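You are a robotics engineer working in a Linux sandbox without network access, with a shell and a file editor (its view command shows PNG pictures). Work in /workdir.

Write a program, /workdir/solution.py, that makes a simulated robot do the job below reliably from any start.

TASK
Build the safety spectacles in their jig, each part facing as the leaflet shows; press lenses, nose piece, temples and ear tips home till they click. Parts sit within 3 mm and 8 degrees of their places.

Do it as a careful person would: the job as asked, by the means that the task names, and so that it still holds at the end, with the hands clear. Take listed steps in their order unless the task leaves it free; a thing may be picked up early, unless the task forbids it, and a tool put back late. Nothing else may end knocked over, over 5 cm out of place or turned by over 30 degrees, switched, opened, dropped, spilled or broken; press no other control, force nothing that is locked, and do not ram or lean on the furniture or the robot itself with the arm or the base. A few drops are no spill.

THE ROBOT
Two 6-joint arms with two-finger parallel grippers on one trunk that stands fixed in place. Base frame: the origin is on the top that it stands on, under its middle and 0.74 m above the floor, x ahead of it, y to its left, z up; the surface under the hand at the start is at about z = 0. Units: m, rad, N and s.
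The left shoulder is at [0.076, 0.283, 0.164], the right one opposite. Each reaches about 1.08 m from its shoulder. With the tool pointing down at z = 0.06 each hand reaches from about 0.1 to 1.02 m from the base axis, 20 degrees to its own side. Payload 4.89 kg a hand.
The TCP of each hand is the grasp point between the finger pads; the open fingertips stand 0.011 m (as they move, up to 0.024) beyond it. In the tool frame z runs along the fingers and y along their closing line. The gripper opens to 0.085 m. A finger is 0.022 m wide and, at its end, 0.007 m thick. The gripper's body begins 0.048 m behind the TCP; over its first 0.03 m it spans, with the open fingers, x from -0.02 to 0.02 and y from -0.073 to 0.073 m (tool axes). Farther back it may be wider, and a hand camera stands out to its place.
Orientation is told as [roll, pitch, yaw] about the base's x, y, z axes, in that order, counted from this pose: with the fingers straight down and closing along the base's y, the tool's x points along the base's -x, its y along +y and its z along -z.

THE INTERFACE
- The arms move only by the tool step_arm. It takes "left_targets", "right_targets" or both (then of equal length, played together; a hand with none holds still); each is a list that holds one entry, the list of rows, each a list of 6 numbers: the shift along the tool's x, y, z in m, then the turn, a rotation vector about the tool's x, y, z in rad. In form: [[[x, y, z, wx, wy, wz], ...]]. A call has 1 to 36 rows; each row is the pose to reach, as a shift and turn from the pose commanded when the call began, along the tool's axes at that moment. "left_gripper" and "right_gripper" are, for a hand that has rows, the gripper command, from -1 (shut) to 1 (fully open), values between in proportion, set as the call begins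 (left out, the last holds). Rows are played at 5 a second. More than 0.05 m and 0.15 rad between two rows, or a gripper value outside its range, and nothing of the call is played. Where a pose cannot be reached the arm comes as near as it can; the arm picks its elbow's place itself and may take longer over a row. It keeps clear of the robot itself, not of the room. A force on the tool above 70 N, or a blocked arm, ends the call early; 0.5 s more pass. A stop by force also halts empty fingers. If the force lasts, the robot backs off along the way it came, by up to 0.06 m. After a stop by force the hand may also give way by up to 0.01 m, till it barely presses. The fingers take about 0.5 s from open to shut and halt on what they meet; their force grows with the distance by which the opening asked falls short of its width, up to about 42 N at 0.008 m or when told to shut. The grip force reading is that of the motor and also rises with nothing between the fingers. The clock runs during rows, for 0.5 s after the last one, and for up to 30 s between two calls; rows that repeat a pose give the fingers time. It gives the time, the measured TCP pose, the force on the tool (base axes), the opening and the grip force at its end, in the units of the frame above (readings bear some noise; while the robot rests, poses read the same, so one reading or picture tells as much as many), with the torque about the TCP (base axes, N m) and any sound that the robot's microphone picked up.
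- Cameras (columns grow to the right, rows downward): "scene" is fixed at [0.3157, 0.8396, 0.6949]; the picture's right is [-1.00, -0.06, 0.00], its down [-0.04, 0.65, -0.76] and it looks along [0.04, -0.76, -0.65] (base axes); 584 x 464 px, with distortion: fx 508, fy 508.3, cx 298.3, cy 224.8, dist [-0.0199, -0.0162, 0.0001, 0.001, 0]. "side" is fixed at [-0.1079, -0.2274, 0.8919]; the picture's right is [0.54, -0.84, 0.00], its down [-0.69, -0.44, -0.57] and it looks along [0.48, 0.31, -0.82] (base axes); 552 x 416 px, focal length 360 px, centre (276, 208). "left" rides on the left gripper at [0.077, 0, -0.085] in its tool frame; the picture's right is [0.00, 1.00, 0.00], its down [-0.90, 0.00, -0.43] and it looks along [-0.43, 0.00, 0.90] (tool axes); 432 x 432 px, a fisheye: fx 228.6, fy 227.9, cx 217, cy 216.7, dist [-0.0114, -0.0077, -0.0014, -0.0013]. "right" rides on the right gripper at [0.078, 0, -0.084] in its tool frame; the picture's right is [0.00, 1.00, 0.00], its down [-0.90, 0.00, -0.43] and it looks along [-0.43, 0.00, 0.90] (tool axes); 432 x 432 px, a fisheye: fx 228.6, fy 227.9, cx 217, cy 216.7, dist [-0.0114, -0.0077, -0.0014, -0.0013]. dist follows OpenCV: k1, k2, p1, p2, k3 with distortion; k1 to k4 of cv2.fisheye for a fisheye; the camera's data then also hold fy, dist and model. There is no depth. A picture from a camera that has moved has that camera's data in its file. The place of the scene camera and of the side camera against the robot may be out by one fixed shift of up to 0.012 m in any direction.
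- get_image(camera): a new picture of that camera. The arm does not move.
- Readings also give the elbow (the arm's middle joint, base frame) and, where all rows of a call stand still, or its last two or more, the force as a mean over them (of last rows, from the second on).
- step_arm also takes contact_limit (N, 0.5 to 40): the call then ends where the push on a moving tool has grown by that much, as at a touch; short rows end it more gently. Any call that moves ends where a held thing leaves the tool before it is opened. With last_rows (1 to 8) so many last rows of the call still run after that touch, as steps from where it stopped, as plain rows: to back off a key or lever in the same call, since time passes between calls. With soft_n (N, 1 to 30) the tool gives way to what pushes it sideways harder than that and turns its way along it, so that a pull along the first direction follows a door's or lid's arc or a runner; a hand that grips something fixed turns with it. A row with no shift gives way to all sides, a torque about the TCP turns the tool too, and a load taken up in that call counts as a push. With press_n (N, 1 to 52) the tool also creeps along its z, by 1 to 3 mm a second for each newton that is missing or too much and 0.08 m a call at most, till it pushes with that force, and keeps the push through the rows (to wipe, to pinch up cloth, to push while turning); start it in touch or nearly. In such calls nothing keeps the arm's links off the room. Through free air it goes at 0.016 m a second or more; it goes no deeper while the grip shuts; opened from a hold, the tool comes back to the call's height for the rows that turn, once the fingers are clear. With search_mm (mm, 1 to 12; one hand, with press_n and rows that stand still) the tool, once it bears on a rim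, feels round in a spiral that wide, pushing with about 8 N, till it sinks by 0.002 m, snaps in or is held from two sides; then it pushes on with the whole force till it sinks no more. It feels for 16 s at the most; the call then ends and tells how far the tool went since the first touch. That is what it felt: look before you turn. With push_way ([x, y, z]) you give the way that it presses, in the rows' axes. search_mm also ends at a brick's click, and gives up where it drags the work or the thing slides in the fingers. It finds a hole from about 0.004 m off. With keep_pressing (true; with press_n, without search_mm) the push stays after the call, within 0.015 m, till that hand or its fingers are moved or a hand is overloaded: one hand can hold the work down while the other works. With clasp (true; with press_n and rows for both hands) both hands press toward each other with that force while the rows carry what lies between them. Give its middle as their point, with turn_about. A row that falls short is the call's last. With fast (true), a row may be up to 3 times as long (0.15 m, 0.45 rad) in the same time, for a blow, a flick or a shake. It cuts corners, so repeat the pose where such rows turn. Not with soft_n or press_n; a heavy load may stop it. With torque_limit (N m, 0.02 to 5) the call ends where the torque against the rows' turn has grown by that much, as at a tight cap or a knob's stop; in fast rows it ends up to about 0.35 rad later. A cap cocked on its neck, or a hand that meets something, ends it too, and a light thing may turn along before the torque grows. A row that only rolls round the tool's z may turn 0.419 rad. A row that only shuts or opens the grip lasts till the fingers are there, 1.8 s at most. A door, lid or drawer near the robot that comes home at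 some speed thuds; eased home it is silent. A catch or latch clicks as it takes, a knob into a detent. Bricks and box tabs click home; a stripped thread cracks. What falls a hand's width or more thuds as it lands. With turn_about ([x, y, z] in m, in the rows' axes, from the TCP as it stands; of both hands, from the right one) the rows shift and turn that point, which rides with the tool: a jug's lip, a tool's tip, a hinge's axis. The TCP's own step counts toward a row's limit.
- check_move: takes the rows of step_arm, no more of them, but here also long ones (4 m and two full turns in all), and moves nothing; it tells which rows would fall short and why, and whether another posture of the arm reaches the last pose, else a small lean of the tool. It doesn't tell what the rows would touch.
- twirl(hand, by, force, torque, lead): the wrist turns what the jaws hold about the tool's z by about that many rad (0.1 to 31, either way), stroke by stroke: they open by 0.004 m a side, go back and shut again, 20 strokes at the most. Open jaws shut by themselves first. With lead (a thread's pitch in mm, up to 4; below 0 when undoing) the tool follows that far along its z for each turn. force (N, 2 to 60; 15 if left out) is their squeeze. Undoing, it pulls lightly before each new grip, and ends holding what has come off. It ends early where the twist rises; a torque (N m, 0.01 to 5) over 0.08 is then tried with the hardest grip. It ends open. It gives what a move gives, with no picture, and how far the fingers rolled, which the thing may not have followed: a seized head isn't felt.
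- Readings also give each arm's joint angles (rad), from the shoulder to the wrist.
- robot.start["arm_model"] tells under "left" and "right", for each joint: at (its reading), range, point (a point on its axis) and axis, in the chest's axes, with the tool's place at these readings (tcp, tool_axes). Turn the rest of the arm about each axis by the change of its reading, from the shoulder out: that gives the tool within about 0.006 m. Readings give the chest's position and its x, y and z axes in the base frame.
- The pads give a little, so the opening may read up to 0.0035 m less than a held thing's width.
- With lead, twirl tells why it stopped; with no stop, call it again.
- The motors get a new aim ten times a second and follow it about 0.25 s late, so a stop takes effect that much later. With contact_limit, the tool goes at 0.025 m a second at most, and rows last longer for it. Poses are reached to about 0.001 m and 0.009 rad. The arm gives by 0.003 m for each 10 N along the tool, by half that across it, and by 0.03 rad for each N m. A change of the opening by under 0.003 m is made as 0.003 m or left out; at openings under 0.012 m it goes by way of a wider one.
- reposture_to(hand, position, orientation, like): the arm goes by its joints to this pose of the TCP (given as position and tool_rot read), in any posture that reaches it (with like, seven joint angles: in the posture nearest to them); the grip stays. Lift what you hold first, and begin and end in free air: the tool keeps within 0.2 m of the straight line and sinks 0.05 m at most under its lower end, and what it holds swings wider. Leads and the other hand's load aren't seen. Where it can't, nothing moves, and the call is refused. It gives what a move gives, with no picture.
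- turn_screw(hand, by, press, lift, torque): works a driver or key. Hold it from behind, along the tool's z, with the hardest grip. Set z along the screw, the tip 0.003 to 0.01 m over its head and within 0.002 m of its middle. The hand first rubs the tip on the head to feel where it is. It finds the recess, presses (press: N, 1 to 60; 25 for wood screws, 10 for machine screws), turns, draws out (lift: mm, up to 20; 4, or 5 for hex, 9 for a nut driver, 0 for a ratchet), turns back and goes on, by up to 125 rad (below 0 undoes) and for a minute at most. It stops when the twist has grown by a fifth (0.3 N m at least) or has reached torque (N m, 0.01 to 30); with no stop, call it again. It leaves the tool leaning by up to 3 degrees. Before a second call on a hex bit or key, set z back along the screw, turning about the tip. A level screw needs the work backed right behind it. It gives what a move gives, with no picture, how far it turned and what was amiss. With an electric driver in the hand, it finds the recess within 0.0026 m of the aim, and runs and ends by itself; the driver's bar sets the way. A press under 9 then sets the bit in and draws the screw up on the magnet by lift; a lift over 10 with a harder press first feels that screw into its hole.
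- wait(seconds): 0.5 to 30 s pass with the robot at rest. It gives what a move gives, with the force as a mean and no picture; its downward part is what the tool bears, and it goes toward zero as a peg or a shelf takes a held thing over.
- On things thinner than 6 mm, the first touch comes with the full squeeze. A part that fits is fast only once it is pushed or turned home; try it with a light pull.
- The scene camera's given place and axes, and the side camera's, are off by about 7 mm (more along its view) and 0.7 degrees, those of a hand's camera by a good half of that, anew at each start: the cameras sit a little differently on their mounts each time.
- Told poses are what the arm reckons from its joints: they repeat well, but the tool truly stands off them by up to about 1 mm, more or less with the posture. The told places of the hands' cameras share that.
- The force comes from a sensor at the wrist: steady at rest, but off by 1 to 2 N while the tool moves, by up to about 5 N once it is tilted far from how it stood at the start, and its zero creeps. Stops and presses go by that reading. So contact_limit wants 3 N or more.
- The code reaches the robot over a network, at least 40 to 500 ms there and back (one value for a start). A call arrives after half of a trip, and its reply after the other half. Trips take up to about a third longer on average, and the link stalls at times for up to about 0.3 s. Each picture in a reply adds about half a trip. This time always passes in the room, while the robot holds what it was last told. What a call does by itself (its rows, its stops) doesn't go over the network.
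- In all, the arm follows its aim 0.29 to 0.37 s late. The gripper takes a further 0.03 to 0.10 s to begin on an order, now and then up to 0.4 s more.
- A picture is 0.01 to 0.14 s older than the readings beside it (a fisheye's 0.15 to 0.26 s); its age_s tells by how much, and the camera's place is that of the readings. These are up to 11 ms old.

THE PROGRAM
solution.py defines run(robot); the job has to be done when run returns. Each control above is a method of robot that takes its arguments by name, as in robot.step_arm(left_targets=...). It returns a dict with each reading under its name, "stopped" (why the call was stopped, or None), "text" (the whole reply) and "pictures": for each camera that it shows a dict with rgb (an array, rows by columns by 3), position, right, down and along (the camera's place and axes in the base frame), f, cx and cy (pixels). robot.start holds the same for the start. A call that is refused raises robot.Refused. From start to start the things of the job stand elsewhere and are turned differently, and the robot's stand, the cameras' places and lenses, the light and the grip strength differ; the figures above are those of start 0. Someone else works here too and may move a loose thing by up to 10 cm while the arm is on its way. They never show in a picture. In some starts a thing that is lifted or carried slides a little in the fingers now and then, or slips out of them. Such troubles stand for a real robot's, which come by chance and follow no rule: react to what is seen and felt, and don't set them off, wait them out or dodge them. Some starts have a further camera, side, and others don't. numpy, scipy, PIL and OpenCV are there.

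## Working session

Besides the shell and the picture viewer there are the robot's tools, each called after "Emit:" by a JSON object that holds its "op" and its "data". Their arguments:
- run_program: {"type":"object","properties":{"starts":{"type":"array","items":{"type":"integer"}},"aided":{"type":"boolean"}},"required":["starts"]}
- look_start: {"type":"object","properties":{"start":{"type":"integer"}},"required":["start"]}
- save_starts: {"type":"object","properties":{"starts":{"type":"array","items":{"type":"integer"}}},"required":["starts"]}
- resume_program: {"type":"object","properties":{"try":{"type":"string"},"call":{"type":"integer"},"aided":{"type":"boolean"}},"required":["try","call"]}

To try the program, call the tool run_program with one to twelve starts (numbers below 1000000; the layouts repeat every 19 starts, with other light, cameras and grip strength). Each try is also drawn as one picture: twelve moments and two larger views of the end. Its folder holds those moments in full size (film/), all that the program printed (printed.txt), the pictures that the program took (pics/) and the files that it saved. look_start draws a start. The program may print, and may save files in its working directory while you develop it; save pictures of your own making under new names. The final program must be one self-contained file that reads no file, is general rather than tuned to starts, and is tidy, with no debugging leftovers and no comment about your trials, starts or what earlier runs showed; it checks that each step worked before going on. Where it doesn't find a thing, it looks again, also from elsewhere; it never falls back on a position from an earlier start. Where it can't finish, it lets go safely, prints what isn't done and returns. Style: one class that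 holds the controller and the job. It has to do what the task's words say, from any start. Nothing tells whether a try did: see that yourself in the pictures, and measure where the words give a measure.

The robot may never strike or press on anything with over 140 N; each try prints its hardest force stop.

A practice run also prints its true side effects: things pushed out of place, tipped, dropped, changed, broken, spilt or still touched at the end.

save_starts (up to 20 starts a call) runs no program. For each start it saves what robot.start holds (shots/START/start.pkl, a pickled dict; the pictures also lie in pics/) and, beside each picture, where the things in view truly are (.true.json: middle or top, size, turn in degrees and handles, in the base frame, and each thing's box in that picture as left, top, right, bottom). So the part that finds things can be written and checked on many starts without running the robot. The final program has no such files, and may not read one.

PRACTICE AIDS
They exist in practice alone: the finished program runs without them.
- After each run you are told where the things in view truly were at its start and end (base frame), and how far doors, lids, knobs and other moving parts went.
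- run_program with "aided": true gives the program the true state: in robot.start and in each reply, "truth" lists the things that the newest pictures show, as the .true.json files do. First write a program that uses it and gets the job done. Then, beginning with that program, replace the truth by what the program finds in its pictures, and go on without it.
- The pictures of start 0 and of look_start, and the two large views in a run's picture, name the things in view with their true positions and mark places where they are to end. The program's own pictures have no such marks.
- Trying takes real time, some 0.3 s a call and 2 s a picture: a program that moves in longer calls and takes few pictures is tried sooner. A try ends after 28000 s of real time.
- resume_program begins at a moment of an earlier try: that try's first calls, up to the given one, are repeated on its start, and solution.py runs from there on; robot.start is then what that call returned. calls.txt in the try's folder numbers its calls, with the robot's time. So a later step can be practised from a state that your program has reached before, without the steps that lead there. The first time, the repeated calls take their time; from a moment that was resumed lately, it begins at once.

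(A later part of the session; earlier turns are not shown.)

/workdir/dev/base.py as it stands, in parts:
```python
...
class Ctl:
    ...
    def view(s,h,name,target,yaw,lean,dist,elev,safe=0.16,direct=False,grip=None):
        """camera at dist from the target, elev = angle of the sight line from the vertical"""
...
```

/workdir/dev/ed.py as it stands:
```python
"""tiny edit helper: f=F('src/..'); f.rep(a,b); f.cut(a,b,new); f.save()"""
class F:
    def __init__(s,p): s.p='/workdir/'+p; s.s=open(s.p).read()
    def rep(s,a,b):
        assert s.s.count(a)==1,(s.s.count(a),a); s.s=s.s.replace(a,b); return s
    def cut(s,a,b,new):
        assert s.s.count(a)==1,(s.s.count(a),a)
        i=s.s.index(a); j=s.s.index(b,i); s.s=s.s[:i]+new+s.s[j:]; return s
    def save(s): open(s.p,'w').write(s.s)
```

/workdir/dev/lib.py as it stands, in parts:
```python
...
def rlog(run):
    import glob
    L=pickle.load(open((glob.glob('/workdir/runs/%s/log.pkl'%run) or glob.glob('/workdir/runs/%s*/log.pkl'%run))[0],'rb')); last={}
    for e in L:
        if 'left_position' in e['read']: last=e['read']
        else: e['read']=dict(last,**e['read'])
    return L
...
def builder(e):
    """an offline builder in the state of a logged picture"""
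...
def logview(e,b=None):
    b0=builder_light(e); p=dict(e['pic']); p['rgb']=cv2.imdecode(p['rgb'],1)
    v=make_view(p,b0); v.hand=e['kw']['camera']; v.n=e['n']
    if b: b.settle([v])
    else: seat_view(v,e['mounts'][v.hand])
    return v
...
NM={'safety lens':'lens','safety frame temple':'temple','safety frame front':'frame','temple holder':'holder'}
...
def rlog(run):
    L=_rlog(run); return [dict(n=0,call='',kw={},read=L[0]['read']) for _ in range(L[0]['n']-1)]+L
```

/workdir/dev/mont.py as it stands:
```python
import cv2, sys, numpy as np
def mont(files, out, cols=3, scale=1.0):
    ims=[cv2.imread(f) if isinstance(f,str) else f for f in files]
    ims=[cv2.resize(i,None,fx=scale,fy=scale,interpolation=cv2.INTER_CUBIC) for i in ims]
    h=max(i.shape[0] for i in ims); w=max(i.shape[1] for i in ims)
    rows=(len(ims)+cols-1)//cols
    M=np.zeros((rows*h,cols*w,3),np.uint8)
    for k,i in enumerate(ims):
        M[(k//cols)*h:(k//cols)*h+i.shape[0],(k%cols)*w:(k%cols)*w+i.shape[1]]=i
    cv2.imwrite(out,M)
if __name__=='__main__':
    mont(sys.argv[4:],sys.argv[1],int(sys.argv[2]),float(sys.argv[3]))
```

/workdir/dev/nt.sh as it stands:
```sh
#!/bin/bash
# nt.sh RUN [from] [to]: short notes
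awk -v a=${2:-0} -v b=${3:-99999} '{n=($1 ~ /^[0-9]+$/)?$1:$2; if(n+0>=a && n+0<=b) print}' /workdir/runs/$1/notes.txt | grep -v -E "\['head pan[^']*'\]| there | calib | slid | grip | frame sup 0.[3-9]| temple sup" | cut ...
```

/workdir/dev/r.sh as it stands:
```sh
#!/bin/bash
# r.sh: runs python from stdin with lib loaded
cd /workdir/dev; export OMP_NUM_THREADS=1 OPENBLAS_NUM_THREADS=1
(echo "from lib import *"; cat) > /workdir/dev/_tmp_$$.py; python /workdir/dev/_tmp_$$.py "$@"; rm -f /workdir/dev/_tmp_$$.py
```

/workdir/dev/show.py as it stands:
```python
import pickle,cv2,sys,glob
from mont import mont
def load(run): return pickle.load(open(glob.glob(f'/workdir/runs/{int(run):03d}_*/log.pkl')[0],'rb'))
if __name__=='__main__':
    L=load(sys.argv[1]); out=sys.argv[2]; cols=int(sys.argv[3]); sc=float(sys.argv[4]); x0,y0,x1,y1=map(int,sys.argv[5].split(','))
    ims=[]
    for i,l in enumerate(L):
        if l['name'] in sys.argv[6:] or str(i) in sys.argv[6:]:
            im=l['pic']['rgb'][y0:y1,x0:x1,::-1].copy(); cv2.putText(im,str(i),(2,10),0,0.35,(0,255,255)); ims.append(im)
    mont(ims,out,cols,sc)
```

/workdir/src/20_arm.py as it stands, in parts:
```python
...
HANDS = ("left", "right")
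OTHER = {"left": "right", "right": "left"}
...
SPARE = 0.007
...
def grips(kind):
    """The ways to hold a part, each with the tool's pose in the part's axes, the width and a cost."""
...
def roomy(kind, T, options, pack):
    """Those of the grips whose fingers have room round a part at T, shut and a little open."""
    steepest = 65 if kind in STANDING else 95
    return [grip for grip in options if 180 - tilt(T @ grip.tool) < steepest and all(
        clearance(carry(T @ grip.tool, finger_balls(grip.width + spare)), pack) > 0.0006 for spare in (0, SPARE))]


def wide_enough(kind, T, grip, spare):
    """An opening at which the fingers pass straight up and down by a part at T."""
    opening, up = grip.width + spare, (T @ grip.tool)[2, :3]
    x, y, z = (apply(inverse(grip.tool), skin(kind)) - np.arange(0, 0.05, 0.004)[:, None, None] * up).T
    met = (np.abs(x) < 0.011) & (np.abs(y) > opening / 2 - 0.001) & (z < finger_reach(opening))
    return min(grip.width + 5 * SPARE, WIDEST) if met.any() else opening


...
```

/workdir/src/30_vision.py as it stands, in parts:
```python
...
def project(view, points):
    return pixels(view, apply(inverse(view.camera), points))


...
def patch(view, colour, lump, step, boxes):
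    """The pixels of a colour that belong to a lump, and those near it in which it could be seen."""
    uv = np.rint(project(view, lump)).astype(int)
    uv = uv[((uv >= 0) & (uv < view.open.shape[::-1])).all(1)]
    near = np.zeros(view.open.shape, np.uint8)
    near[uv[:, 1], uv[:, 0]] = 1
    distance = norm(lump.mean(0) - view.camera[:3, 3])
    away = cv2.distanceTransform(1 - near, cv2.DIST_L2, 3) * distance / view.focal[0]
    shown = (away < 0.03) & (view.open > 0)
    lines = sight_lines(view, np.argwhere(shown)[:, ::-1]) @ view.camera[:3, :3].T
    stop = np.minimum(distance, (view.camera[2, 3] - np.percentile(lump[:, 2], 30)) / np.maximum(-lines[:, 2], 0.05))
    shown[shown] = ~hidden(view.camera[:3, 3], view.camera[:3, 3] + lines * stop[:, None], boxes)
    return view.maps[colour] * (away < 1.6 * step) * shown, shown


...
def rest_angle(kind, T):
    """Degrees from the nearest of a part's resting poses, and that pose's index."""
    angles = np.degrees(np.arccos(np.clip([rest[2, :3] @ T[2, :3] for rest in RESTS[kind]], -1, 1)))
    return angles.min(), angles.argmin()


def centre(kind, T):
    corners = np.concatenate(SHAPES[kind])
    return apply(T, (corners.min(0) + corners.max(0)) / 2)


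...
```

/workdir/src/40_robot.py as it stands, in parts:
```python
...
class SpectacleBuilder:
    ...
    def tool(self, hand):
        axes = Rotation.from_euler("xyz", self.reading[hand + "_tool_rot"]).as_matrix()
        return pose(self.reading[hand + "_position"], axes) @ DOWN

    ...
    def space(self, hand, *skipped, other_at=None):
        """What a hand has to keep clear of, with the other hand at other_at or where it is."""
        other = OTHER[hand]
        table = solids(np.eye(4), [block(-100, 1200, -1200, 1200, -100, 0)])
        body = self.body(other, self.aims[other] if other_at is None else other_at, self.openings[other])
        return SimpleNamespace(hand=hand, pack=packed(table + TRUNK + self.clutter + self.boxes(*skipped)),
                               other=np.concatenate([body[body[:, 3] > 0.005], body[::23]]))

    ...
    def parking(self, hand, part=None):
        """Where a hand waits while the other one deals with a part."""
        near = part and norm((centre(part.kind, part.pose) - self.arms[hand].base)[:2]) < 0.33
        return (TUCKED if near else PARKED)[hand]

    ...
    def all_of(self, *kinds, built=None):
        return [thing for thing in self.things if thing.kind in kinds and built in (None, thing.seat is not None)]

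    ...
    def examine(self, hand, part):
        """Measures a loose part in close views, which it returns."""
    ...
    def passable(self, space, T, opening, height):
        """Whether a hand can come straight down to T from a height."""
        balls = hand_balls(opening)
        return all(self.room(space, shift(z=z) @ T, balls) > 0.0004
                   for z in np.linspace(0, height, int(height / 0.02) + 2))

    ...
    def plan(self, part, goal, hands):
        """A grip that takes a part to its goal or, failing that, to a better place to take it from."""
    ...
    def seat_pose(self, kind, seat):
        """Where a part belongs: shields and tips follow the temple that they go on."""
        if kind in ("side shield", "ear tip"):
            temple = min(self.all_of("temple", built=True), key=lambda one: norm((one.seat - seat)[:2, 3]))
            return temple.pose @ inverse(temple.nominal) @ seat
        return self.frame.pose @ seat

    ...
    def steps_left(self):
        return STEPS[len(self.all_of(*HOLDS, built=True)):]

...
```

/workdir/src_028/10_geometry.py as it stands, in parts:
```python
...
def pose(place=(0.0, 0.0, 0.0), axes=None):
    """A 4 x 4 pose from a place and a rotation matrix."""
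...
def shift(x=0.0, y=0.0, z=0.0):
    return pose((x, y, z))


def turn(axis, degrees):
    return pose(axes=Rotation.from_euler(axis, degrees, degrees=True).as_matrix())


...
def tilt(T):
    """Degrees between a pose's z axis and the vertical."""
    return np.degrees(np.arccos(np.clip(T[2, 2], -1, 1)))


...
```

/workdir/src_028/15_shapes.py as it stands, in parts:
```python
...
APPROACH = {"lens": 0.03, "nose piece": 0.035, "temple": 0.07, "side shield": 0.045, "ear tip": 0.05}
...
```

Emit:
{"op": "run_program", "data": {"starts": [1,2,4,7,10,11,14,15,16,17,18,19], "aided": true}}

```text
start 1: the program ran to its end; ended at 1539 s after 778 calls; force stops 0; side effects: none; picture: runs/031_start1/film.png
truly, at the start (base frame, m): side shield middle [0.187, -0.292, 0.017], turned 57.0 degrees; side shield middle [0.398, -0.237, 0.029], turned 99.0 degrees; nose piece middle [0.196, 0.229, 0.006], turned 166.0 degrees; safety lens middle [0.425, 0.196, 0.025], turned -98.0 degrees; safety frame temple middle [0.368, -0.196, 0.066], turned -88.0 degrees; ear tip middle [0.367, -0.316, 0.034], turned -88.0 degrees; safety lens middle [0.412, 0.107, 0.025], turned -98.0 degrees; safety frame temple middle [0.44, -0.193, 0.066], turned -88.0 degrees; ear tip middle [0.439, -0.313, 0.034], turned -88.0 degrees; leaflet middle [0.633, -0.019, 0.133], turned -89.0 degrees; sealed poly bag box middle [0.68, -0.57, 0.035], turned -93.0 degrees; lens rest middle [0.389, 0.156, 0.011], turned -98.0 degrees; temple holder middle [0.404, -0.255, 0.015], turned -88.0 degrees; safety frame front middle [0.3, -0.05, 0.03], turned -90.0 degrees
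truly, at the end (base frame, m): side shield middle [0.298, 0.016, 0.051], turned -90.0 degrees; side shield middle [0.298, -0.117, 0.051], turned -90.0 degrees; nose piece middle [0.301, -0.05, 0.035], turned -90.0 degrees; safety lens middle [0.3, -0.017, 0.031], turned -90.0 degrees; safety frame temple middle [0.309, -0.117, 0.088], turned -90.0 degrees; ear tip middle [0.306, -0.117, 0.157], turned -90.0 degrees; safety lens middle [0.3, -0.083, 0.031], turned -90.0 degrees; safety frame temple middle [0.309, 0.016, 0.088], turned -90.0 degrees; ear tip middle [0.306, 0.016, 0.157], turned -90.0 degrees; safety frame bench lamp switch middle [0.737, 0.603, 0.341], turned to 20.0 degrees (shut 0.0, open 20.0); sealed screw box middle [0.67, 0.474, 0.105], turned -86.0 degrees; sealed screw box middle [0.67, 0.48, 0.035], turned -93.0 degrees; temple holder middle [0.404, -0.254, 0.015], turned -88.0 degrees
truly, parts that move: safety frame bench lamp switch turns from 0 (shut) to 20 (open) degrees: 20 at the start, 20 to 20 on the way, 20 at the end
temple: the temple slipped out of the fingers
temple: the temple slipped out of the fingers
side shield: the side shield slipped out of the fingers
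side shield: the side shield slipped out of the fingers
the spectacles are built
END built 9 calls 778 sim 1539 real 2081 cpu 225 slid228 slid288 slid467 slid567 moved638 moved689

start 2: the program ran to its end; ended at 1170 s after 669 calls; force stops 0; side effects: none; picture: runs/031_start2/film.png
truly, at the start (base frame, m): side shield middle [0.146, -0.092, 0.017], turned 86.0 degrees; side shield middle [0.173, -0.237, 0.017], turned 172.0 degrees; nose piece middle [0.409, 0.082, 0.006], turned -84.0 degrees; safety lens middle [0.341, 0.319, 0.025], turned -94.0 degrees; safety frame temple middle [0.243, -0.132, 0.066], turned -87.0 degrees; ear tip middle [0.242, -0.253, 0.034], turned -87.0 degrees; safety lens middle [0.335, 0.23, 0.025], turned -94.0 degrees; safety frame temple middle [0.315, -0.129, 0.066], turned -87.0 degrees; ear tip middle [0.314, -0.249, 0.034], turned -87.0 degrees; leaflet middle [0.563, 0.019, 0.133], turned -87.0 degrees; sealed poly bag box middle [0.63, -0.47, 0.035], turned -93.0 degrees; temple holder middle [0.279, -0.191, 0.015], turned -87.0 degrees; lens rest middle [0.308, 0.276, 0.011], turned -94.0 degrees
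truly, at the end (base frame, m): side shield middle [0.248, 0.116, 0.051], turned -91.0 degrees; side shield middle [0.246, -0.017, 0.051], turned -91.0 degrees; nose piece middle [0.251, 0.05, 0.035], turned -91.0 degrees; safety lens middle [0.25, 0.083, 0.031], turned -91.0 degrees; safety frame temple middle [0.258, -0.017, 0.088], turned -91.0 degrees; ear tip middle [0.254, -0.017, 0.157], turned -91.0 degrees; safety lens middle [0.25, 0.017, 0.031], turned -91.0 degrees; safety frame temple middle [0.26, 0.116, 0.088], turned -90.0 degrees; ear tip middle [0.256, 0.116, 0.157], turned -92.0 degrees; sealed screw box middle [0.62, 0.574, 0.105], turned -86.0 degrees; sealed poly bag box middle [0.63, -0.47, 0.035], turned -93.0 degrees
truly, parts that move: safety frame bench lamp switch turns from 0 (shut) to 20 (open) degrees: 20 at the start, 20 to 20 on the way, 20 at the end
temple: the temple slipped out of the fingers
temple: the temple slipped out of the fingers
side shield: the side shield slipped out of the fingers
the spectacles are built
END built 9 calls 669 sim 1170 real 1742 cpu 202 slid219 slid325 slid430 moved531 moved579

start 4: the program ran to its end; ended at 1600 s after 802 calls; force stops 0; side effects: none; picture: runs/031_start4/film.png
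truly, at the start (base frame, m): side shield middle [0.174, 0.228, 0.005], turned 139.0 degrees; side shield middle [0.266, -0.138, 0.017], turned 1.0 degrees; nose piece middle [0.42, 0.379, 0.006], turned 163.0 degrees; safety lens middle [0.259, 0.379, 0.025], turned -94.0 degrees; safety frame temple middle [0.131, -0.114, 0.066], turned -67.0 degrees; ear tip middle [0.173, -0.227, 0.034], turned -67.0 degrees; safety lens middle [0.252, 0.289, 0.025], turned -94.0 degrees; safety frame temple middle [0.197, -0.086, 0.066], turned -67.0 degrees; ear tip middle [0.239, -0.199, 0.034], turned -67.0 degrees; leaflet middle [0.532, 0.065, 0.133], turned -96.0 degrees; sealed screw box middle [0.57, 0.624, 0.105], turned -86.0 degrees; safety frame bench lamp switch middle [0.637, 0.753, 0.341], turned to 20.0 degrees (shut 0.0, open 20.0); sealed screw box middle [0.57, 0.63, 0.035], turned -93.0 degrees; safety frame front middle [0.2, 0.1, 0.03], turned -90.0 degrees; steel test ball middle [0.194, 0.492, 0.012], turned -75.0 degrees; lens rest middle [0.226, 0.336, 0.011], turned -94.0 degrees
truly, at the end (base frame, m): side shield middle [0.198, 0.167, 0.051], turned -91.0 degrees; side shield middle [0.198, 0.034, 0.051], turned -91.0 degrees; nose piece middle [0.201, 0.1, 0.035], turned -90.0 degrees; safety lens middle [0.2, 0.133, 0.031], turned -90.0 degrees; safety frame temple middle [0.21, 0.166, 0.088], turned -91.0 degrees; ear tip middle [0.205, 0.033, 0.157], turned -90.0 degrees; safety lens middle [0.2, 0.067, 0.031], turned -90.0 degrees; safety frame temple middle [0.209, 0.033, 0.088], turned -91.0 degrees; ear tip middle [0.206, 0.166, 0.157], turned -91.0 degrees; safety frame bench lamp switch middle [0.637, 0.753, 0.341], turned to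 20.0 degrees (shut 0.0, open 20.0); sealed screw box middle [0.57, 0.624, 0.105], turned -86.0 degrees; sealed poly bag box middle [0.58, -0.42, 0.035], turned -93.0 degrees
truly, parts that move: safety frame bench lamp switch turns from 0 (shut) to 20 (open) degrees: 20 at the start, 20 to 20 on the way, 20 at the end
temple: the temple slipped out of the fingers
temple: the temple slipped out of the fingers
ear tip: the ear tip slipped out of the fingers
the spectacles are built
END built 9 calls 802 sim 1600 real 2118 cpu 228 slid258 moved314 moved334 moved353 moved375 slid406

start 7: the program ran to its end; ended at 1471 s after 745 calls; force stops 0; side effects: none; picture: runs/031_start7/film.png
truly, at the start (base frame, m): side shield middle [0.414, -0.177, 0.017], turned 6.0 degrees; side shield middle [0.401, 0.03, 0.017], turned 31.0 degrees; nose piece middle [0.175, 0.252, 0.011], turned 147.0 degrees; safety lens middle [0.299, 0.359, 0.025], turned -109.0 degrees; safety frame temple middle [0.274, -0.082, 0.066], turned -104.0 degrees; ear tip middle [0.239, -0.197, 0.034], turned -104.0 degrees; safety lens middle [0.27, 0.274, 0.025], turned -109.0 degrees; safety frame temple middle [0.344, -0.099, 0.066], turned -104.0 degrees; ear tip middle [0.308, -0.214, 0.034], turned -104.0 degrees; leaflet middle [0.555, 0.092, 0.133], turned -89.0 degrees; steel test ball middle [0.404, 0.345, 0.012], turned -78.0 degrees; odds tin middle [0.404, 0.345, 0.009], turned -78.0 degrees; sealed screw box middle [0.67, 0.624, 0.105], turned -86.0 degrees; temple holder middle [0.291, -0.148, 0.015], turned -104.0 degrees; sealed poly bag box middle [0.68, -0.42, 0.035], turned -93.0 degrees; safety frame front middle [0.3, 0.1, 0.03], turned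 -90.0 degrees
truly, at the end (base frame, m): side shield middle [0.298, 0.034, 0.051], turned -90.0 degrees; side shield middle [0.298, 0.166, 0.051], turned -87.0 degrees; nose piece middle [0.301, 0.1, 0.035], turned -89.0 degrees; safety lens middle [0.3, 0.067, 0.031], turned -90.0 degrees; safety frame temple middle [0.309, 0.167, 0.088], turned -90.0 degrees; ear tip middle [0.306, 0.167, 0.157], turned -90.0 degrees; safety lens middle [0.3, 0.133, 0.031], turned -90.0 degrees; safety frame temple middle [0.31, 0.034, 0.088], turned -89.0 degrees; ear tip middle [0.306, 0.034, 0.157], turned -90.0 degrees; steel test ball middle [0.404, 0.345, 0.012], turned -78.0 degrees; odds tin middle [0.404, 0.345, 0.009], turned -78.0 degrees; sealed poly bag box middle [0.68, -0.42, 0.035], turned -93.0 degrees
truly, parts that move: safety frame bench lamp switch turns from 0 (shut) to 20 (open) degrees: 20 at the start, 20 to 20 on the way, 20 at the end
lens: the lens slipped out of the fingers
lens: the lens is not where it was seen
lens: the lens is not where it was seen
temple: the temple slipped out of the fingers
temple: the temple slipped out of the fingers
the spectacles are built
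END built 9 calls 745 sim 1470 real 1975 cpu 239 slid89 slid384 slid448 moved612 moved660

start 10: the program ran to its end; ended at 1186 s after 620 calls; force stops 0; side effects: none; picture: runs/031_start10/film.png
truly, at the start (base frame, m): side shield middle [0.333, -0.306, 0.017], turned 104.0 degrees; side shield middle [0.308, -0.073, 0.009], turned -93.0 degrees; nose piece middle [0.215, -0.006, 0.006], turned -7.0 degrees; safety lens middle [0.352, 0.311, 0.025], turned -91.0 degrees; safety frame temple middle [0.341, -0.113, 0.066], turned -91.0 degrees; ear tip middle [0.332, -0.233, 0.034], turned -91.0 degrees; safety lens middle [0.35, 0.221, 0.025], turned -91.0 degrees; safety frame temple middle [0.412, -0.115, 0.066], turned -91.0 degrees; ear tip middle [0.404, -0.234, 0.034], turned -91.0 degrees; leaflet middle [0.587, 0.034, 0.133], turned -88.0 degrees; sealed poly bag box middle [0.68, -0.47, 0.035], turned -93.0 degrees; safety frame front middle [0.3, 0.05, 0.03], turned -90.0 degrees; lens rest middle [0.321, 0.267, 0.011], turned -91.0 degrees; temple holder middle [0.372, -0.174, 0.015], turned -91.0 degrees
truly, at the end (base frame, m): side shield middle [0.333, -0.306, 0.017], turned 104.0 degrees; side shield middle [0.317, -0.051, 0.009], turned 90.0 degrees; nose piece middle [0.301, 0.049, 0.035], turned -89.0 degrees; safety lens middle [0.3, 0.082, 0.031], turned -89.0 degrees; safety frame temple middle [0.287, -0.08, 0.002], turned -177.0 degrees; ear tip middle [0.332, -0.233, 0.034], turned -91.0 degrees; safety lens middle [0.3, 0.016, 0.031], turned -90.0 degrees; safety frame temple middle [0.309, 0.116, 0.088], turned -89.0 degrees; ear tip middle [0.404, -0.234, 0.034], turned -91.0 degrees;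 safety frame bench lamp switch middle [0.737, 0.703, 0.341], turned to 20.0 degrees (shut 0.0, open 20.0); sealed screw box middle [0.67, 0.574, 0.105], turned -86.0 degrees; steel test ball middle [0.364, 0.408, 0.012], turned -75.0 degrees; odds tin middle [0.364, 0.408, 0.009], turned -75.0 degrees; sealed poly bag box middle [0.68, -0.47, 0.035], turned -93.0 degrees
truly, parts that move: safety frame bench lamp switch turns from 0 (shut) to 20 (open) degrees: 20 at the start, 20 to 20 on the way, 20 at the end
temple: the temple slipped out of the fingers
temple: the temple slipped out of the fingers
temple: no grip takes the temple to its seat
temple: no grip takes the temple to its seat
temple: no grip takes the temple to its seat
temple: no grip takes the temple to its seat
temple: no grip takes the temple to its seat
temple: no grip takes the temple to its seat
temple: no grip takes the temple to its seat
not done: temple, side shield, side shield, ear tip, ear tip
END built 4 calls 620 sim 1186 real 1867 cpu 381 slid221 slid323 moved323

start 11: the program ran to its end; ended at 1181 s after 678 calls; force stops 0; side effects: none; picture: runs/031_start11/film.png
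truly, at the start (base frame, m): side shield middle [0.377, -0.208, 0.017], turned -96.0 degrees; side shield middle [0.163, -0.32, 0.017], turned -31.0 degrees; nose piece middle [0.145, 0.018, 0.006], turned -8.0 degrees; safety lens middle [0.239, 0.265, 0.025], turned -106.0 degrees; safety frame temple middle [0.237, -0.17, 0.066], turned -90.0 degrees; ear tip middle [0.231, -0.29, 0.034], turned -90.0 degrees; safety lens middle [0.215, 0.179, 0.025], turned -106.0 degrees; safety frame temple middle [0.309, -0.17, 0.066], turned -90.0 degrees; ear tip middle [0.303, -0.29, 0.034], turned -90.0 degrees; sealed poly bag box middle [0.63, -0.52, 0.035], turned -93.0 degrees; leaflet middle [0.53, 0.114, 0.133], turned -108.0 degrees; safety frame front middle [0.25, 0.0, 0.03], turned -90.0 degrees
truly, at the end (base frame, m): side shield middle [0.247, 0.066, 0.051], turned -90.0 degrees; side shield middle [0.249, -0.067, 0.051], turned -89.0 degrees; nose piece middle [0.251, 0.0, 0.035], turned -90.0 degrees; safety lens middle [0.25, 0.032, 0.031], turned -89.0 degrees; safety frame temple middle [0.26, -0.067, 0.088], turned -89.0 degrees; ear tip middle [0.256, -0.067, 0.157], turned -89.0 degrees; safety lens middle [0.25, -0.034, 0.031], turned -89.0 degrees; safety frame temple middle [0.258, 0.066, 0.088], turned -90.0 degrees; ear tip middle [0.254, 0.066, 0.157], turned -89.0 degrees; safety frame bench lamp switch middle [0.687, 0.653, 0.341], turned to 20.0 degrees (shut 0.0, open 20.0); sealed screw box middle [0.62, 0.524, 0.105], turned -86.0 degrees; sealed poly bag box middle [0.63, -0.52, 0.035], turned -93.0 degrees; sealed screw box middle [0.62, 0.53, 0.035], turned -93.0 degrees; leaflet middle [0.53, 0.114, 0.133], turned -108.0 degrees
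truly, parts that move: safety frame bench lamp switch turns from 0 (shut) to 20 (open) degrees: 20 at the start, 20 to 20 on the way, 20 at the end
temple: the temple slipped out of the fingers
temple: the temple slipped out of the fingers
ear tip: the ear tip slipped out of the fingers
the spectacles are built
END built 9 calls 678 sim 1180 real 1777 cpu 201 slid228 slid291 moved361 moved361 moved361 moved475

start 14: the program ran to its end; ended at 2666 s after 1465 calls; force stops 0; side effects: none; picture: runs/031_start14/film.png
truly, at the start (base frame, m): side shield middle [0.391, -0.069, 0.017], turned 180.0 degrees; side shield middle [0.384, 0.009, 0.017], turned 75.0 degrees; nose piece middle [0.386, 0.077, 0.006], turned -142.0 degrees; safety lens middle [0.27, 0.272, 0.025], turned -70.0 degrees; safety frame temple middle [0.224, -0.172, 0.066], turned -106.0 degrees; ear tip middle [0.184, -0.286, 0.034], turned -106.0 degrees; safety lens middle [0.301, 0.188, 0.025], turned -70.0 degrees; safety frame temple middle [0.293, -0.193, 0.066], turned -106.0 degrees; ear tip middle [0.254, -0.306, 0.034], turned -106.0 degrees; sealed poly bag box middle [0.68, -0.52, 0.035], turned -93.0 degrees; leaflet middle [0.6, -0.013, 0.133], turned -90.0 degrees; sealed screw box middle [0.67, 0.524, 0.105], turned -86.0 degrees; sealed screw box middle [0.67, 0.53, 0.035], turned -93.0 degrees
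truly, at the end (base frame, m): side shield middle [0.298, -0.066, 0.051], turned -90.0 degrees; side shield middle [0.298, 0.067, 0.051], turned -90.0 degrees; nose piece middle [0.301, 0.001, 0.035], turned -90.0 degrees; safety lens middle [0.3, -0.033, 0.031], turned -90.0 degrees; safety frame temple middle [0.309, 0.067, 0.088], turned -90.0 degrees; ear tip middle [0.258, 0.092, 0.01], turned -91.0 degrees; safety lens middle [0.3, 0.033, 0.031], turned -89.0 degrees; safety frame temple middle [0.31, -0.066, 0.088], turned -89.0 degrees; ear tip middle [0.254, -0.305, 0.034], turned -106.0 degrees; sealed screw box middle [0.67, 0.524, 0.105], turned -86.0 degrees; steel test ball middle [0.283, 0.412, 0.012], turned -54.0 degrees
truly, parts that move: safety frame bench lamp switch turns from 0 (shut) to 20 (open) degrees: 20 at the start, 20 to 20 on the way, 20 at the end
temple: the temple slipped out of the fingers
temple: the temple slipped out of the fingers
temple: the temple does not go in
solution.py:903: RuntimeWarning: overflow encountered in cast
  either += scale * (len(covered) + area.sum() - covered.sum())
temple: the temple slipped out of the fingers
ear tip: the ear tip slipped out of the fingers
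ear tip: no grip takes the ear tip to its seat
ear tip: no grip takes the ear tip to its seat
ear tip: no grip takes the ear tip to its seat
ear tip: no grip takes the ear tip to its seat
not done: ear tip, ear tip
END built 7 calls 1465 sim 2666 real 3200 cpu 499 slid226 moved226 slid286 slid348 slid379 slid380

start 15: the program ran to its end; ended at 1305 s after 697 calls; force stops 0; side effects: none; picture: runs/031_start15/film.png
truly, at the start (base frame, m): side shield middle [0.45, -0.097, 0.017], turned -69.0 degrees; side shield middle [0.359, -0.003, 0.017], turned -162.0 degrees; nose piece middle [0.431, 0.096, 0.006], turned 29.0 degrees; safety lens middle [0.259, 0.267, 0.025], turned -67.0 degrees; safety frame temple middle [0.186, -0.173, 0.066], turned -116.0 degrees; ear tip middle [0.127, -0.277, 0.034], turned -116.0 degrees; safety lens middle [0.295, 0.184, 0.025], turned -67.0 degrees; safety frame temple middle [0.251, -0.205, 0.066], turned -116.0 degrees; ear tip middle [0.192, -0.309, 0.034], turned -116.0 degrees; leaflet middle [0.637, -0.02, 0.133], turned -91.0 degrees; sealed poly bag box middle [0.68, -0.52, 0.035], turned -93.0 degrees; safety frame front middle [0.3, 0.0, 0.03], turned -90.0 degrees; lens rest middle [0.249, 0.214, 0.011], turned -67.0 degrees; sealed screw box middle [0.67, 0.524, 0.105], turned -86.0 degrees; steel test ball middle [0.273, 0.373, 0.012], turned -73.0 degrees; odds tin middle [0.273, 0.373, 0.009], turned -73.0 degrees
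truly, at the end (base frame, m): side shield middle [0.297, -0.067, 0.051], turned -89.0 degrees; side shield middle [0.298, 0.066, 0.051], turned -90.0 degrees; nose piece middle [0.301, 0.0, 0.035], turned -91.0 degrees; safety lens middle [0.3, -0.033, 0.031], turned -91.0 degrees; safety frame temple middle [0.309, 0.066, 0.088], turned -90.0 degrees; ear tip middle [0.306, 0.066, 0.157], turned -92.0 degrees; safety lens middle [0.3, 0.033, 0.031], turned -90.0 degrees; safety frame temple middle [0.308, -0.067, 0.088], turned -90.0 degrees; ear tip middle [0.305, -0.067, 0.157], turned -90.0 degrees; sealed screw box middle [0.67, 0.524, 0.105], turned -86.0 degrees
truly, parts that move: safety frame bench lamp switch turns from 0 (shut) to 20 (open) degrees: 20 at the start, 20 to 20 on the way, 20 at the end
lens: the lens slipped out of the fingers
lens: the lens slipped out of the fingers
temple: the temple slipped out of the fingers
temple: the temple slipped out of the fingers
the spectacles are built
END built 9 calls 697 sim 1304 real 1830 cpu 206 slid88 slid185 slid336 slid396 moved560 moved609

start 16: the program ran to its end; ended at 1303 s after 727 calls; force stops 0; side effects: none; picture: runs/031_start16/film.png
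truly, at the start (base frame, m): side shield middle [0.208, -0.242, 0.017], turned -43.0 degrees; side shield middle [0.283, -0.266, 0.017], turned -38.0 degrees; nose piece middle [0.135, 0.118, 0.006], turned 177.0 degrees; safety lens middle [0.323, 0.381, 0.025], turned -75.0 degrees; safety frame temple middle [0.293, -0.067, 0.066], turned -78.0 degrees; ear tip middle [0.312, -0.186, 0.034], turned -78.0 degrees; safety lens middle [0.346, 0.294, 0.025], turned -75.0 degrees; safety frame temple middle [0.364, -0.052, 0.066], turned -78.0 degrees; ear tip middle [0.383, -0.171, 0.034], turned -78.0 degrees; leaflet middle [0.599, 0.206, 0.133], turned -88.0 degrees; sealed poly bag box middle [0.68, -0.42, 0.035], turned -93.0 degrees; sealed screw box middle [0.67, 0.624, 0.105], turned -86.0 degrees; sealed screw box middle [0.67, 0.63, 0.035], turned -93.0 degrees; lens rest middle [0.306, 0.33, 0.011], turned -75.0 degrees
truly, at the end (base frame, m): side shield middle [0.297, 0.167, 0.051], turned -92.0 degrees; side shield middle [0.298, 0.033, 0.051], turned -90.0 degrees; nose piece middle [0.301, 0.1, 0.035], turned -90.0 degrees; safety lens middle [0.3, 0.133, 0.031], turned -90.0 degrees; safety frame temple middle [0.309, 0.034, 0.088], turned -90.0 degrees; ear tip middle [0.306, 0.033, 0.157], turned -90.0 degrees; safety lens middle [0.3, 0.067, 0.031], turned -90.0 degrees; safety frame temple middle [0.309, 0.167, 0.088], turned -90.0 degrees; ear tip middle [0.305, 0.166, 0.157], turned -90.0 degrees; leaflet middle [0.599, 0.206, 0.133], turned -88.0 degrees; sealed screw box middle [0.67, 0.624, 0.105], turned -86.0 degrees; sealed poly bag box middle [0.68, -0.42, 0.035], turned -93.0 degrees
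truly, parts that move: safety frame bench lamp switch turns from 0 (shut) to 20 (open) degrees: 20 at the start, 20 to 20 on the way, 20 at the end
nose piece: the nose piece slipped out of the fingers
temple: the temple slipped out of the fingers
temple: the temple slipped out of the fingers
the spectacles are built
END built 9 calls 727 sim 1303 real 1812 cpu 197 slid174 slid352 slid416 moved592 moved642

start 17: the program ran to its end; ended at 1659 s after 860 calls; force stops 1, the hardest at 70 N; side effects: none; picture: runs/031_start17/film.png
truly, at the start (base frame, m): side shield middle [0.361, -0.193, 0.017], turned 144.0 degrees; side shield middle [0.317, 0.109, 0.017], turned -166.0 degrees; nose piece middle [0.376, -0.034, 0.006], turned 39.0 degrees; safety lens middle [0.182, 0.275, 0.025], turned -65.0 degrees; safety frame temple middle [0.227, -0.193, 0.066], turned -104.0 degrees; ear tip middle [0.191, -0.308, 0.034], turned -104.0 degrees; safety lens middle [0.22, 0.194, 0.025], turned -65.0 degrees; safety frame temple middle [0.297, -0.211, 0.066], turned -104.0 degrees; ear tip middle [0.261, -0.326, 0.034], turned -104.0 degrees; leaflet middle [0.567, 0.016, 0.133], turned -77.0 degrees; sealed poly bag box middle [0.63, -0.52, 0.035], turned -93.0 degrees; safety frame front middle [0.25, 0.0, 0.03], turned -90.0 degrees
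truly, at the end (base frame, m): side shield middle [0.248, -0.067, 0.051], turned -92.0 degrees; side shield middle [0.248, 0.066, 0.051], turned -89.0 degrees; nose piece middle [0.251, -0.001, 0.035], turned -90.0 degrees; safety lens middle [0.25, -0.034, 0.031], turned -90.0 degrees; safety frame temple middle [0.259, -0.067, 0.088], turned -90.0 degrees; ear tip middle [0.255, 0.066, 0.157], turned -90.0 degrees; safety lens middle [0.25, 0.032, 0.031], turned -90.0 degrees; safety frame temple middle [0.259, 0.066, 0.088], turned -90.0 degrees; ear tip middle [0.256, -0.067, 0.157], turned -89.0 degrees; sealed screw box middle [0.62, 0.524, 0.105], turned -86.0 degrees; sealed screw box middle [0.62, 0.53, 0.035], turned -93.0 degrees; sealed poly bag box middle [0.63, -0.52, 0.035], turned -93.0 degrees
truly, parts that move: safety frame bench lamp switch turns from 0 (shut) to 20 (open) degrees: 20 at the start, 20 to 20 on the way, 20 at the end
temple: the temple slipped out of the fingers
solution.py:903: RuntimeWarning: overflow encountered in cast
  either += scale * (len(covered) + area.sum() - covered.sum())
solution.py:903: RuntimeWarning: overflow encountered in scalar add
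  either += scale * (len(covered) + area.sum() - covered.sum())
temple: the temple slipped out of the fingers
temple: the grip on the temple missed
side shield: the side shield slipped out of the fingers
the spectacles are built
END built 9 calls 860 sim 1658 real 2227 cpu 261 slid229 slid339 slid587 moved658 moved768

start 18: the program ran to its end; ended at 2353 s after 1302 calls; force stops 0; side effects: none; picture: runs/031_start18/film.png
truly, at the start (base frame, m): side shield middle [0.396, -0.222, 0.029], turned 4.0 degrees; side shield middle [0.225, -0.152, 0.017], turned -38.0 degrees; nose piece middle [0.401, -0.019, 0.006], turned 43.0 degrees; safety lens middle [0.243, 0.259, 0.025], turned -101.0 degrees; safety frame temple middle [0.307, -0.194, 0.066], turned -81.0 degrees; ear tip middle [0.319, -0.314, 0.034], turned -81.0 degrees; safety lens middle [0.226, 0.171, 0.025], turned -101.0 degrees; safety frame temple middle [0.378, -0.183, 0.066], turned -81.0 degrees; ear tip middle [0.39, -0.303, 0.034], turned -81.0 degrees; leaflet middle [0.597, 0.097, 0.133], turned -100.0 degrees; safety frame front middle [0.3, 0.0, 0.03], turned -90.0 degrees; temple holder middle [0.348, -0.249, 0.015], turned -81.0 degrees; steel test ball middle [0.399, 0.315, 0.012], turned -118.0 degrees; odds tin middle [0.399, 0.315, 0.009], turned -118.0 degrees; lens rest middle [0.205, 0.221, 0.011], turned -101.0 degrees; sealed poly bag box middle [0.68, -0.52, 0.035], turned -93.0 degrees
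truly, at the end (base frame, m): side shield middle [0.298, -0.065, 0.051], turned -93.0 degrees; side shield middle [0.298, 0.067, 0.051], turned -89.0 degrees; nose piece middle [0.301, 0.001, 0.035], turned -91.0 degrees; safety lens middle [0.3, 0.034, 0.031], turned -90.0 degrees; safety frame temple middle [0.309, -0.066, 0.088], turned -90.0 degrees; ear tip middle [0.319, -0.314, 0.034], turned -81.0 degrees; safety lens middle [0.3, -0.032, 0.031], turned -90.0 degrees; safety frame temple middle [0.31, 0.067, 0.088], turned -91.0 degrees; ear tip middle [0.206, 0.022, 0.004], turned 34.0 degrees; sealed screw box middle [0.67, 0.524, 0.105], turned -86.0 degrees; steel test ball middle [0.399, 0.315, 0.012], turned -118.0 degrees; odds tin middle [0.399, 0.315, 0.009], turned -118.0 degrees
truly, parts that move: safety frame bench lamp switch turns from 0 (shut) to 20 (open) degrees: 20 at the start, 20 to 20 on the way, 20 at the end
temple: the temple slipped out of the fingers
temple: the temple slipped out of the fingers
temple: the temple does not go in
temple: no grip takes the temple to its seat
temple: no grip takes the temple to its seat
ear tip: the ear tip slipped out of the fingers
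ear tip: the ear tip does not go in
ear tip: the ear tip does not go in
ear tip: the ear tip does not go in
not done: ear tip, ear tip
END built 7 calls 1302 sim 2353 real 3592 cpu 645 slid234 slid295 moved345 moved365 slid472 slid474

start 19: the program ran to its end; ended at 1429 s after 816 calls; force stops 0; side effects: none; picture: runs/031_start19/film.png
truly, at the start (base frame, m): side shield middle [0.184, -0.105, 0.017], turned 89.0 degrees; side shield middle [0.18, 0.041, 0.017], turned -112.0 degrees; nose piece middle [0.222, 0.096, 0.006], turned 90.0 degrees; safety lens middle [0.348, 0.402, 0.025], turned -109.0 degrees; safety frame temple middle [0.315, -0.035, 0.066], turned -111.0 degrees; ear tip middle [0.267, -0.145, 0.034], turned -111.0 degrees; safety lens middle [0.319, 0.317, 0.025], turned -109.0 degrees; safety frame temple middle [0.383, -0.061, 0.066], turned -111.0 degrees; ear tip middle [0.335, -0.171, 0.034], turned -111.0 degrees; sealed poly bag box middle [0.68, -0.37, 0.035], turned -93.0 degrees; leaflet middle [0.555, 0.065, 0.133], turned -92.0 degrees; sealed screw box middle [0.67, 0.674, 0.105], turned -86.0 degrees; sealed screw box middle [0.67, 0.68, 0.035], turned -93.0 degrees; temple holder middle [0.325, -0.103, 0.015], turned -111.0 degrees
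truly, at the end (base frame, m): side shield middle [0.297, 0.084, 0.051], turned -93.0 degrees; side shield middle [0.299, 0.216, 0.051], turned -89.0 degrees; nose piece middle [0.301, 0.15, 0.035], turned -91.0 degrees; safety lens middle [0.3, 0.117, 0.031], turned -91.0 degrees; safety frame temple middle [0.308, 0.083, 0.088], turned -91.0 degrees; ear tip middle [0.306, 0.216, 0.157], turned -90.0 degrees; safety lens middle [0.301, 0.183, 0.031], turned -90.0 degrees; safety frame temple middle [0.31, 0.216, 0.088], turned -91.0 degrees; ear tip middle [0.304, 0.083, 0.157], turned -91.0 degrees; sealed poly bag box middle [0.68, -0.37, 0.035], turned -93.0 degrees; lens rest middle [0.306, 0.369, 0.011], turned -109.0 degrees
lens: the lens slipped out of the fingers
nose piece: the nose piece slipped out of the fingers
temple: the temple slipped out of the fingers
temple: the temple slipped out of the fingers
solution.py:903: RuntimeWarning: overflow encountered in cast
  either += scale * (len(covered) + area.sum() - covered.sum())
the spectacles are built
END built 9 calls 816 sim 1428 real 2001 cpu 260 slid93 slid238 slid425 slid488 moved676 moved726
```

```bash
cd /workdir/dev; python - <<'E'
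from ed import F
F('src/30_vision.py').rep("return view.maps[colour] * (away < 1.6 * step) * shown, shown","return np.float32(view.maps[colour]) * (away < 1.6 * step) * shown, shown").save()
E
sed -i 's/{n=(\$1 ~ \/^\[0-9\]+\$\/)?\$1:\$2;/{n=($1 ~ \/^[0-9]+$\/)?$1:($2=="TEST"?$3:$2);/' nt.sh
./nt.sh 031_start10 300 420 | cut -c1-150;  ./r.sh <<'E'
L=rlog('031_start10'); e=[e for e in L[:400] if 'pic' in e and 'examine' in e['where']][-1]; b=builder(e)
print(e['n'],[(t.kind[:4],np.round(centre(t.kind,t.pose)*1000).tolist(),P3(t.pose)[1:]) for t in b.things if t.seat is None and t.kind in('temple','side shield','holder')])
print([(np.round(T[:3,3]*1000).tolist(),np.round(h*1000).tolist()) for T,h in b.clutter])
v=logview(e); cv2.imwrite('../v/a.png',cv2.resize(v.rgb[:,:,::-1],None,fx=1.5,fy=1.5))
E
```

```text
 311 plan temple right lean 0/0 w 3.9 open 18 cost -1.4 score 0.90  err [0.4, -0.7, -0.3] y0 t0 
   DROP TEST 322
   SLID 323 temple [43.5, -0.0, 137.9] y86 t-89 w 0.0
   MOVED 323 side shield by 23 to [317, -51, 9]
  323 trouble #### the temple slipped out of the fingers 
355 stock ear  0.93 [-0.4, -1.0, -0.5] y0 t0 | ear  0.92 [-0.5, 0.0, -0.4] y0 t0 | temp 0.67 [0.7, -1.2, 2.4] y-33 t4 | side 0.71 [-0.1, -0.1, -1.3] y
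397 stock ear  0.96 [-0.3, 0.1, -0.4] y0 t0 | ear  0.94 [-0.2, -0.8, -0.5] y0 t0 | temp 0.68 [0.7, -1.4, 2.8] y-54 t4 | side 0.78 [0.2, -0.2, -1.2] y1
400 [('hold', [373.0, -174.0, 15.0], (np.float64(-91.4), np.float64(0.0))), ('temp', [285.0, -81.0, 5.0], (np.float64(129.5), np.float64(93.8))), ('side', [333.0, -306.0, 16.0], (np.float64(104.9), np.float64(2.0))), ('side', [318.0, -51.0, 9.0], (np.float64(103.5), np.float64(87.6)))]
[([352.0, 404.0, 28.0], [20.0, 20.0, 28.0]), ([358.0, 428.0, 10.0], [14.0, 8.0, 10.0]), ([382.0, 404.0, 22.0], [14.0, 20.0, 22.0]), ([616.0, -532.0, 64.0], [8.0, 20.0, 64.0]), ([616.0, 614.0, 10.0], [8.0, 14.0, 10.0]), ([640.0, -568.0, 34.0], [20.0, 20.0, 34.0]), ([640.0, -532.0, 64.0], [20.0, 20.0, 64.0]), ([634.0, -496.0, 82.0], [14.0, 20.0, 82.0]), ([640.0, -388.0, 10.0], [20.0, 8.0, 10.0]), ([646.0, 590.0, 28.0], [14.0, 14.0, 28.0]), ([640.0, 614.0, 16.0], [20.0, 14.0, 16.0]), ([935.0, 0.0, 165.0], [255.0, 900.0, 165.0])]
```

View /workdir/v/a.png

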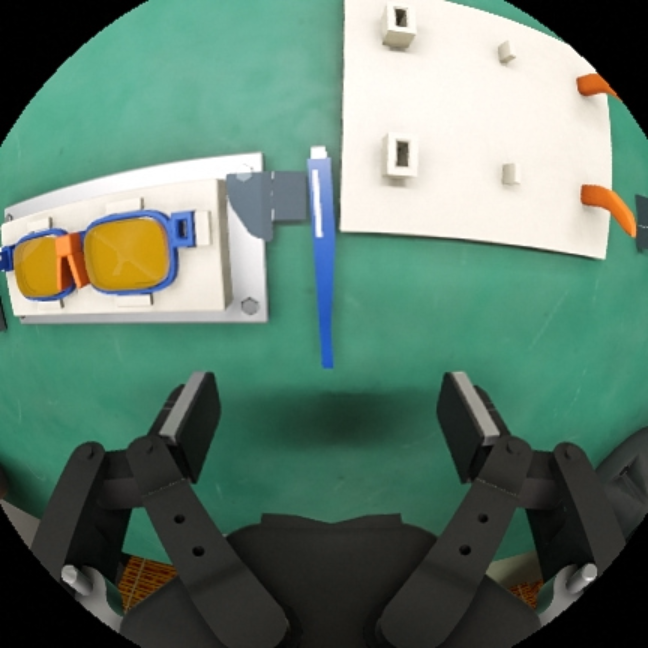

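```bash
cd /workdir/dev; cat > dbg.py <<'E'
def redo(run,n,kind):
    """state after the examine that ends at or before call n"""
    L=rlog(run); P=[e for e in L[:n] if 'pic' in e and 'examine' in e['where']][-3:]; b=builder(P[-1]); V=[logview(e,b) for e in P]
    v=V[0]; part=min(b.all_of(kind,built=False),key=lambda t:norm(project(v,centre(kind,t.pose)[None])[0]-v.centre))
    feed=[V,[]]; b.look_round=lambda *a,**k:feed.pop(0); b.examine(v.hand,part)
    tr=min([x for x in P[-1]['read']['truth'] if NM.get(x['name'],x['name'])==kind],key=lambda x:norm(x['centre']-centre(kind,part.pose)))
    print(run,[e['n'] for e in P],np.round(centre(kind,part.pose)*1000,1),'rest %.0f %d'%rest_angle(kind,part.pose),'tilt %.0f'%tilt(part.pose),'z-axis',np.round(part.pose[:3,2],2),'score %.2f'%part.score,'true',tr['centre'],tr['yaw'],tr['tilt'])
    return b,part,V
def why(b,part):
    kind=part.kind; goal=b.seat_pose(kind,b.steps_left()[0][1]); start=shift(z=.0012)@part.pose
    sp=[b.space(h,part,other_at=b.parking(OTHER[h],part)) for h in HANDS]; G=grips(kind)
    tk=roomy(kind,start,G,sp[0].pack); bl=roomy(kind,goal,[g for g in G if g.builds],sp[0].pack)
    print('grips',len(G),'takers',len(tk),sorted({g.group for g in tk}),'\nbuilders',len(bl),sorted({g.group for g in bl}))
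    for s in sp:
        print(s.hand,'start ok',sorted({(*g.group,r) for g in tk[::2] for r in (0,180) if b.passable(s,start@g.tool@turn('z',r),wide_enough(kind,start,g,SPARE),APPROACH[kind])}))
        print(s.hand,'end ok',sorted({(*g.group,r) for g in bl[::3] for r in (0,180) if b.passable(s,goal@g.tool@turn('z',r),wide_enough(kind,goal,g,SPARE),.06)}))
    t0=time.time(); p=b.plan(part,goal,list(HANDS)); print('plan',p and (p.hand,p.building,round(180-tilt(part.pose@p.tool)),round(180-tilt(p.end@p.tool)),p.width),'%.1f'%(time.time()-t0)); return p
E
echo "exec(open('/workdir/dev/dbg.py').read())" >> lib.py; ./r.sh <<'E'
b,part,V=redo('031_start10',410,'temple'); why(b,part)
E
```

```text
031_start10 [400, 404, 407] [284.6 -80.9   2.3] rest 9 2 tilt 90 z-axis [-1.   -0.06  0.  ] score 0.88 true [0.287, -0.08, 0.002] -177.0 90
grips 2406 takers 0 [] 
builders 705 [(0, -90), (0, -75), (0, -60), (0, -45), (0, -30), (0, -15), (0, 0), (0, 15), (0, 30), (0, 45), (0, 60), (0, 75), (0, 90), (1, -90), (1, -75), (1, -60), (1, -45), (1, -30), (1, -15), (1, 0), (1, 15), (1, 30), (1, 45), (1, 60), (1, 75), (1, 90)]
left start ok []
left end ok [(0, -60, 0), (0, -60, 180), (0, -45, 0), (0, -45, 180), (0, -30, 0), (0, -30, 180), (0, -15, 0), (0, -15, 180), (0, 0, 0), (0, 0, 180), (0, 15, 0), (0, 15, 180), (0, 30, 0), (0, 30, 180), (0, 45, 0), (0, 45, 180), (0, 60, 0), (0, 60, 180), (1, -90, 0), (1, -75, 0), (1, -75, 180), (1, -60, 0), (1, -60, 180), (1, -45, 0), (1, -45, 180), (1, -30, 0), (1, -30, 180), (1, -15, 0), (1, -15, 180), (1, 0, 0), (1, 0, 180), (1, 15, 0), (1, 15, 180), (1, 30, 0), (1, 30, 180), (1, 45, 0), (1, 45, 180), (1, 60, 180)]
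right start ok []
right end ok [(0, -60, 0), (0, -60, 180), (0, -45, 0), (0, -45, 180), (0, -30, 0), (0, -30, 180), (0, -15, 0), (0, -15, 180), (0, 0, 0), (0, 0, 180), (0, 15, 0), (0, 15, 180), (0, 30, 0), (0, 30, 180), (0, 45, 0), (0, 45, 180), (0, 60, 0), (0, 60, 180), (1, -60, 0), (1, -60, 180), (1, -45, 0), (1, -45, 180), (1, -30, 0), (1, -30, 180), (1, -15, 0), (1, -15, 180), (1, 0, 0), (1, 0, 180), (1, 15, 0), (1, 15, 180), (1, 30, 0), (1, 30, 180), (1, 45, 0), (1, 45, 180), (1, 60, 180)]
plan None 2.5
```

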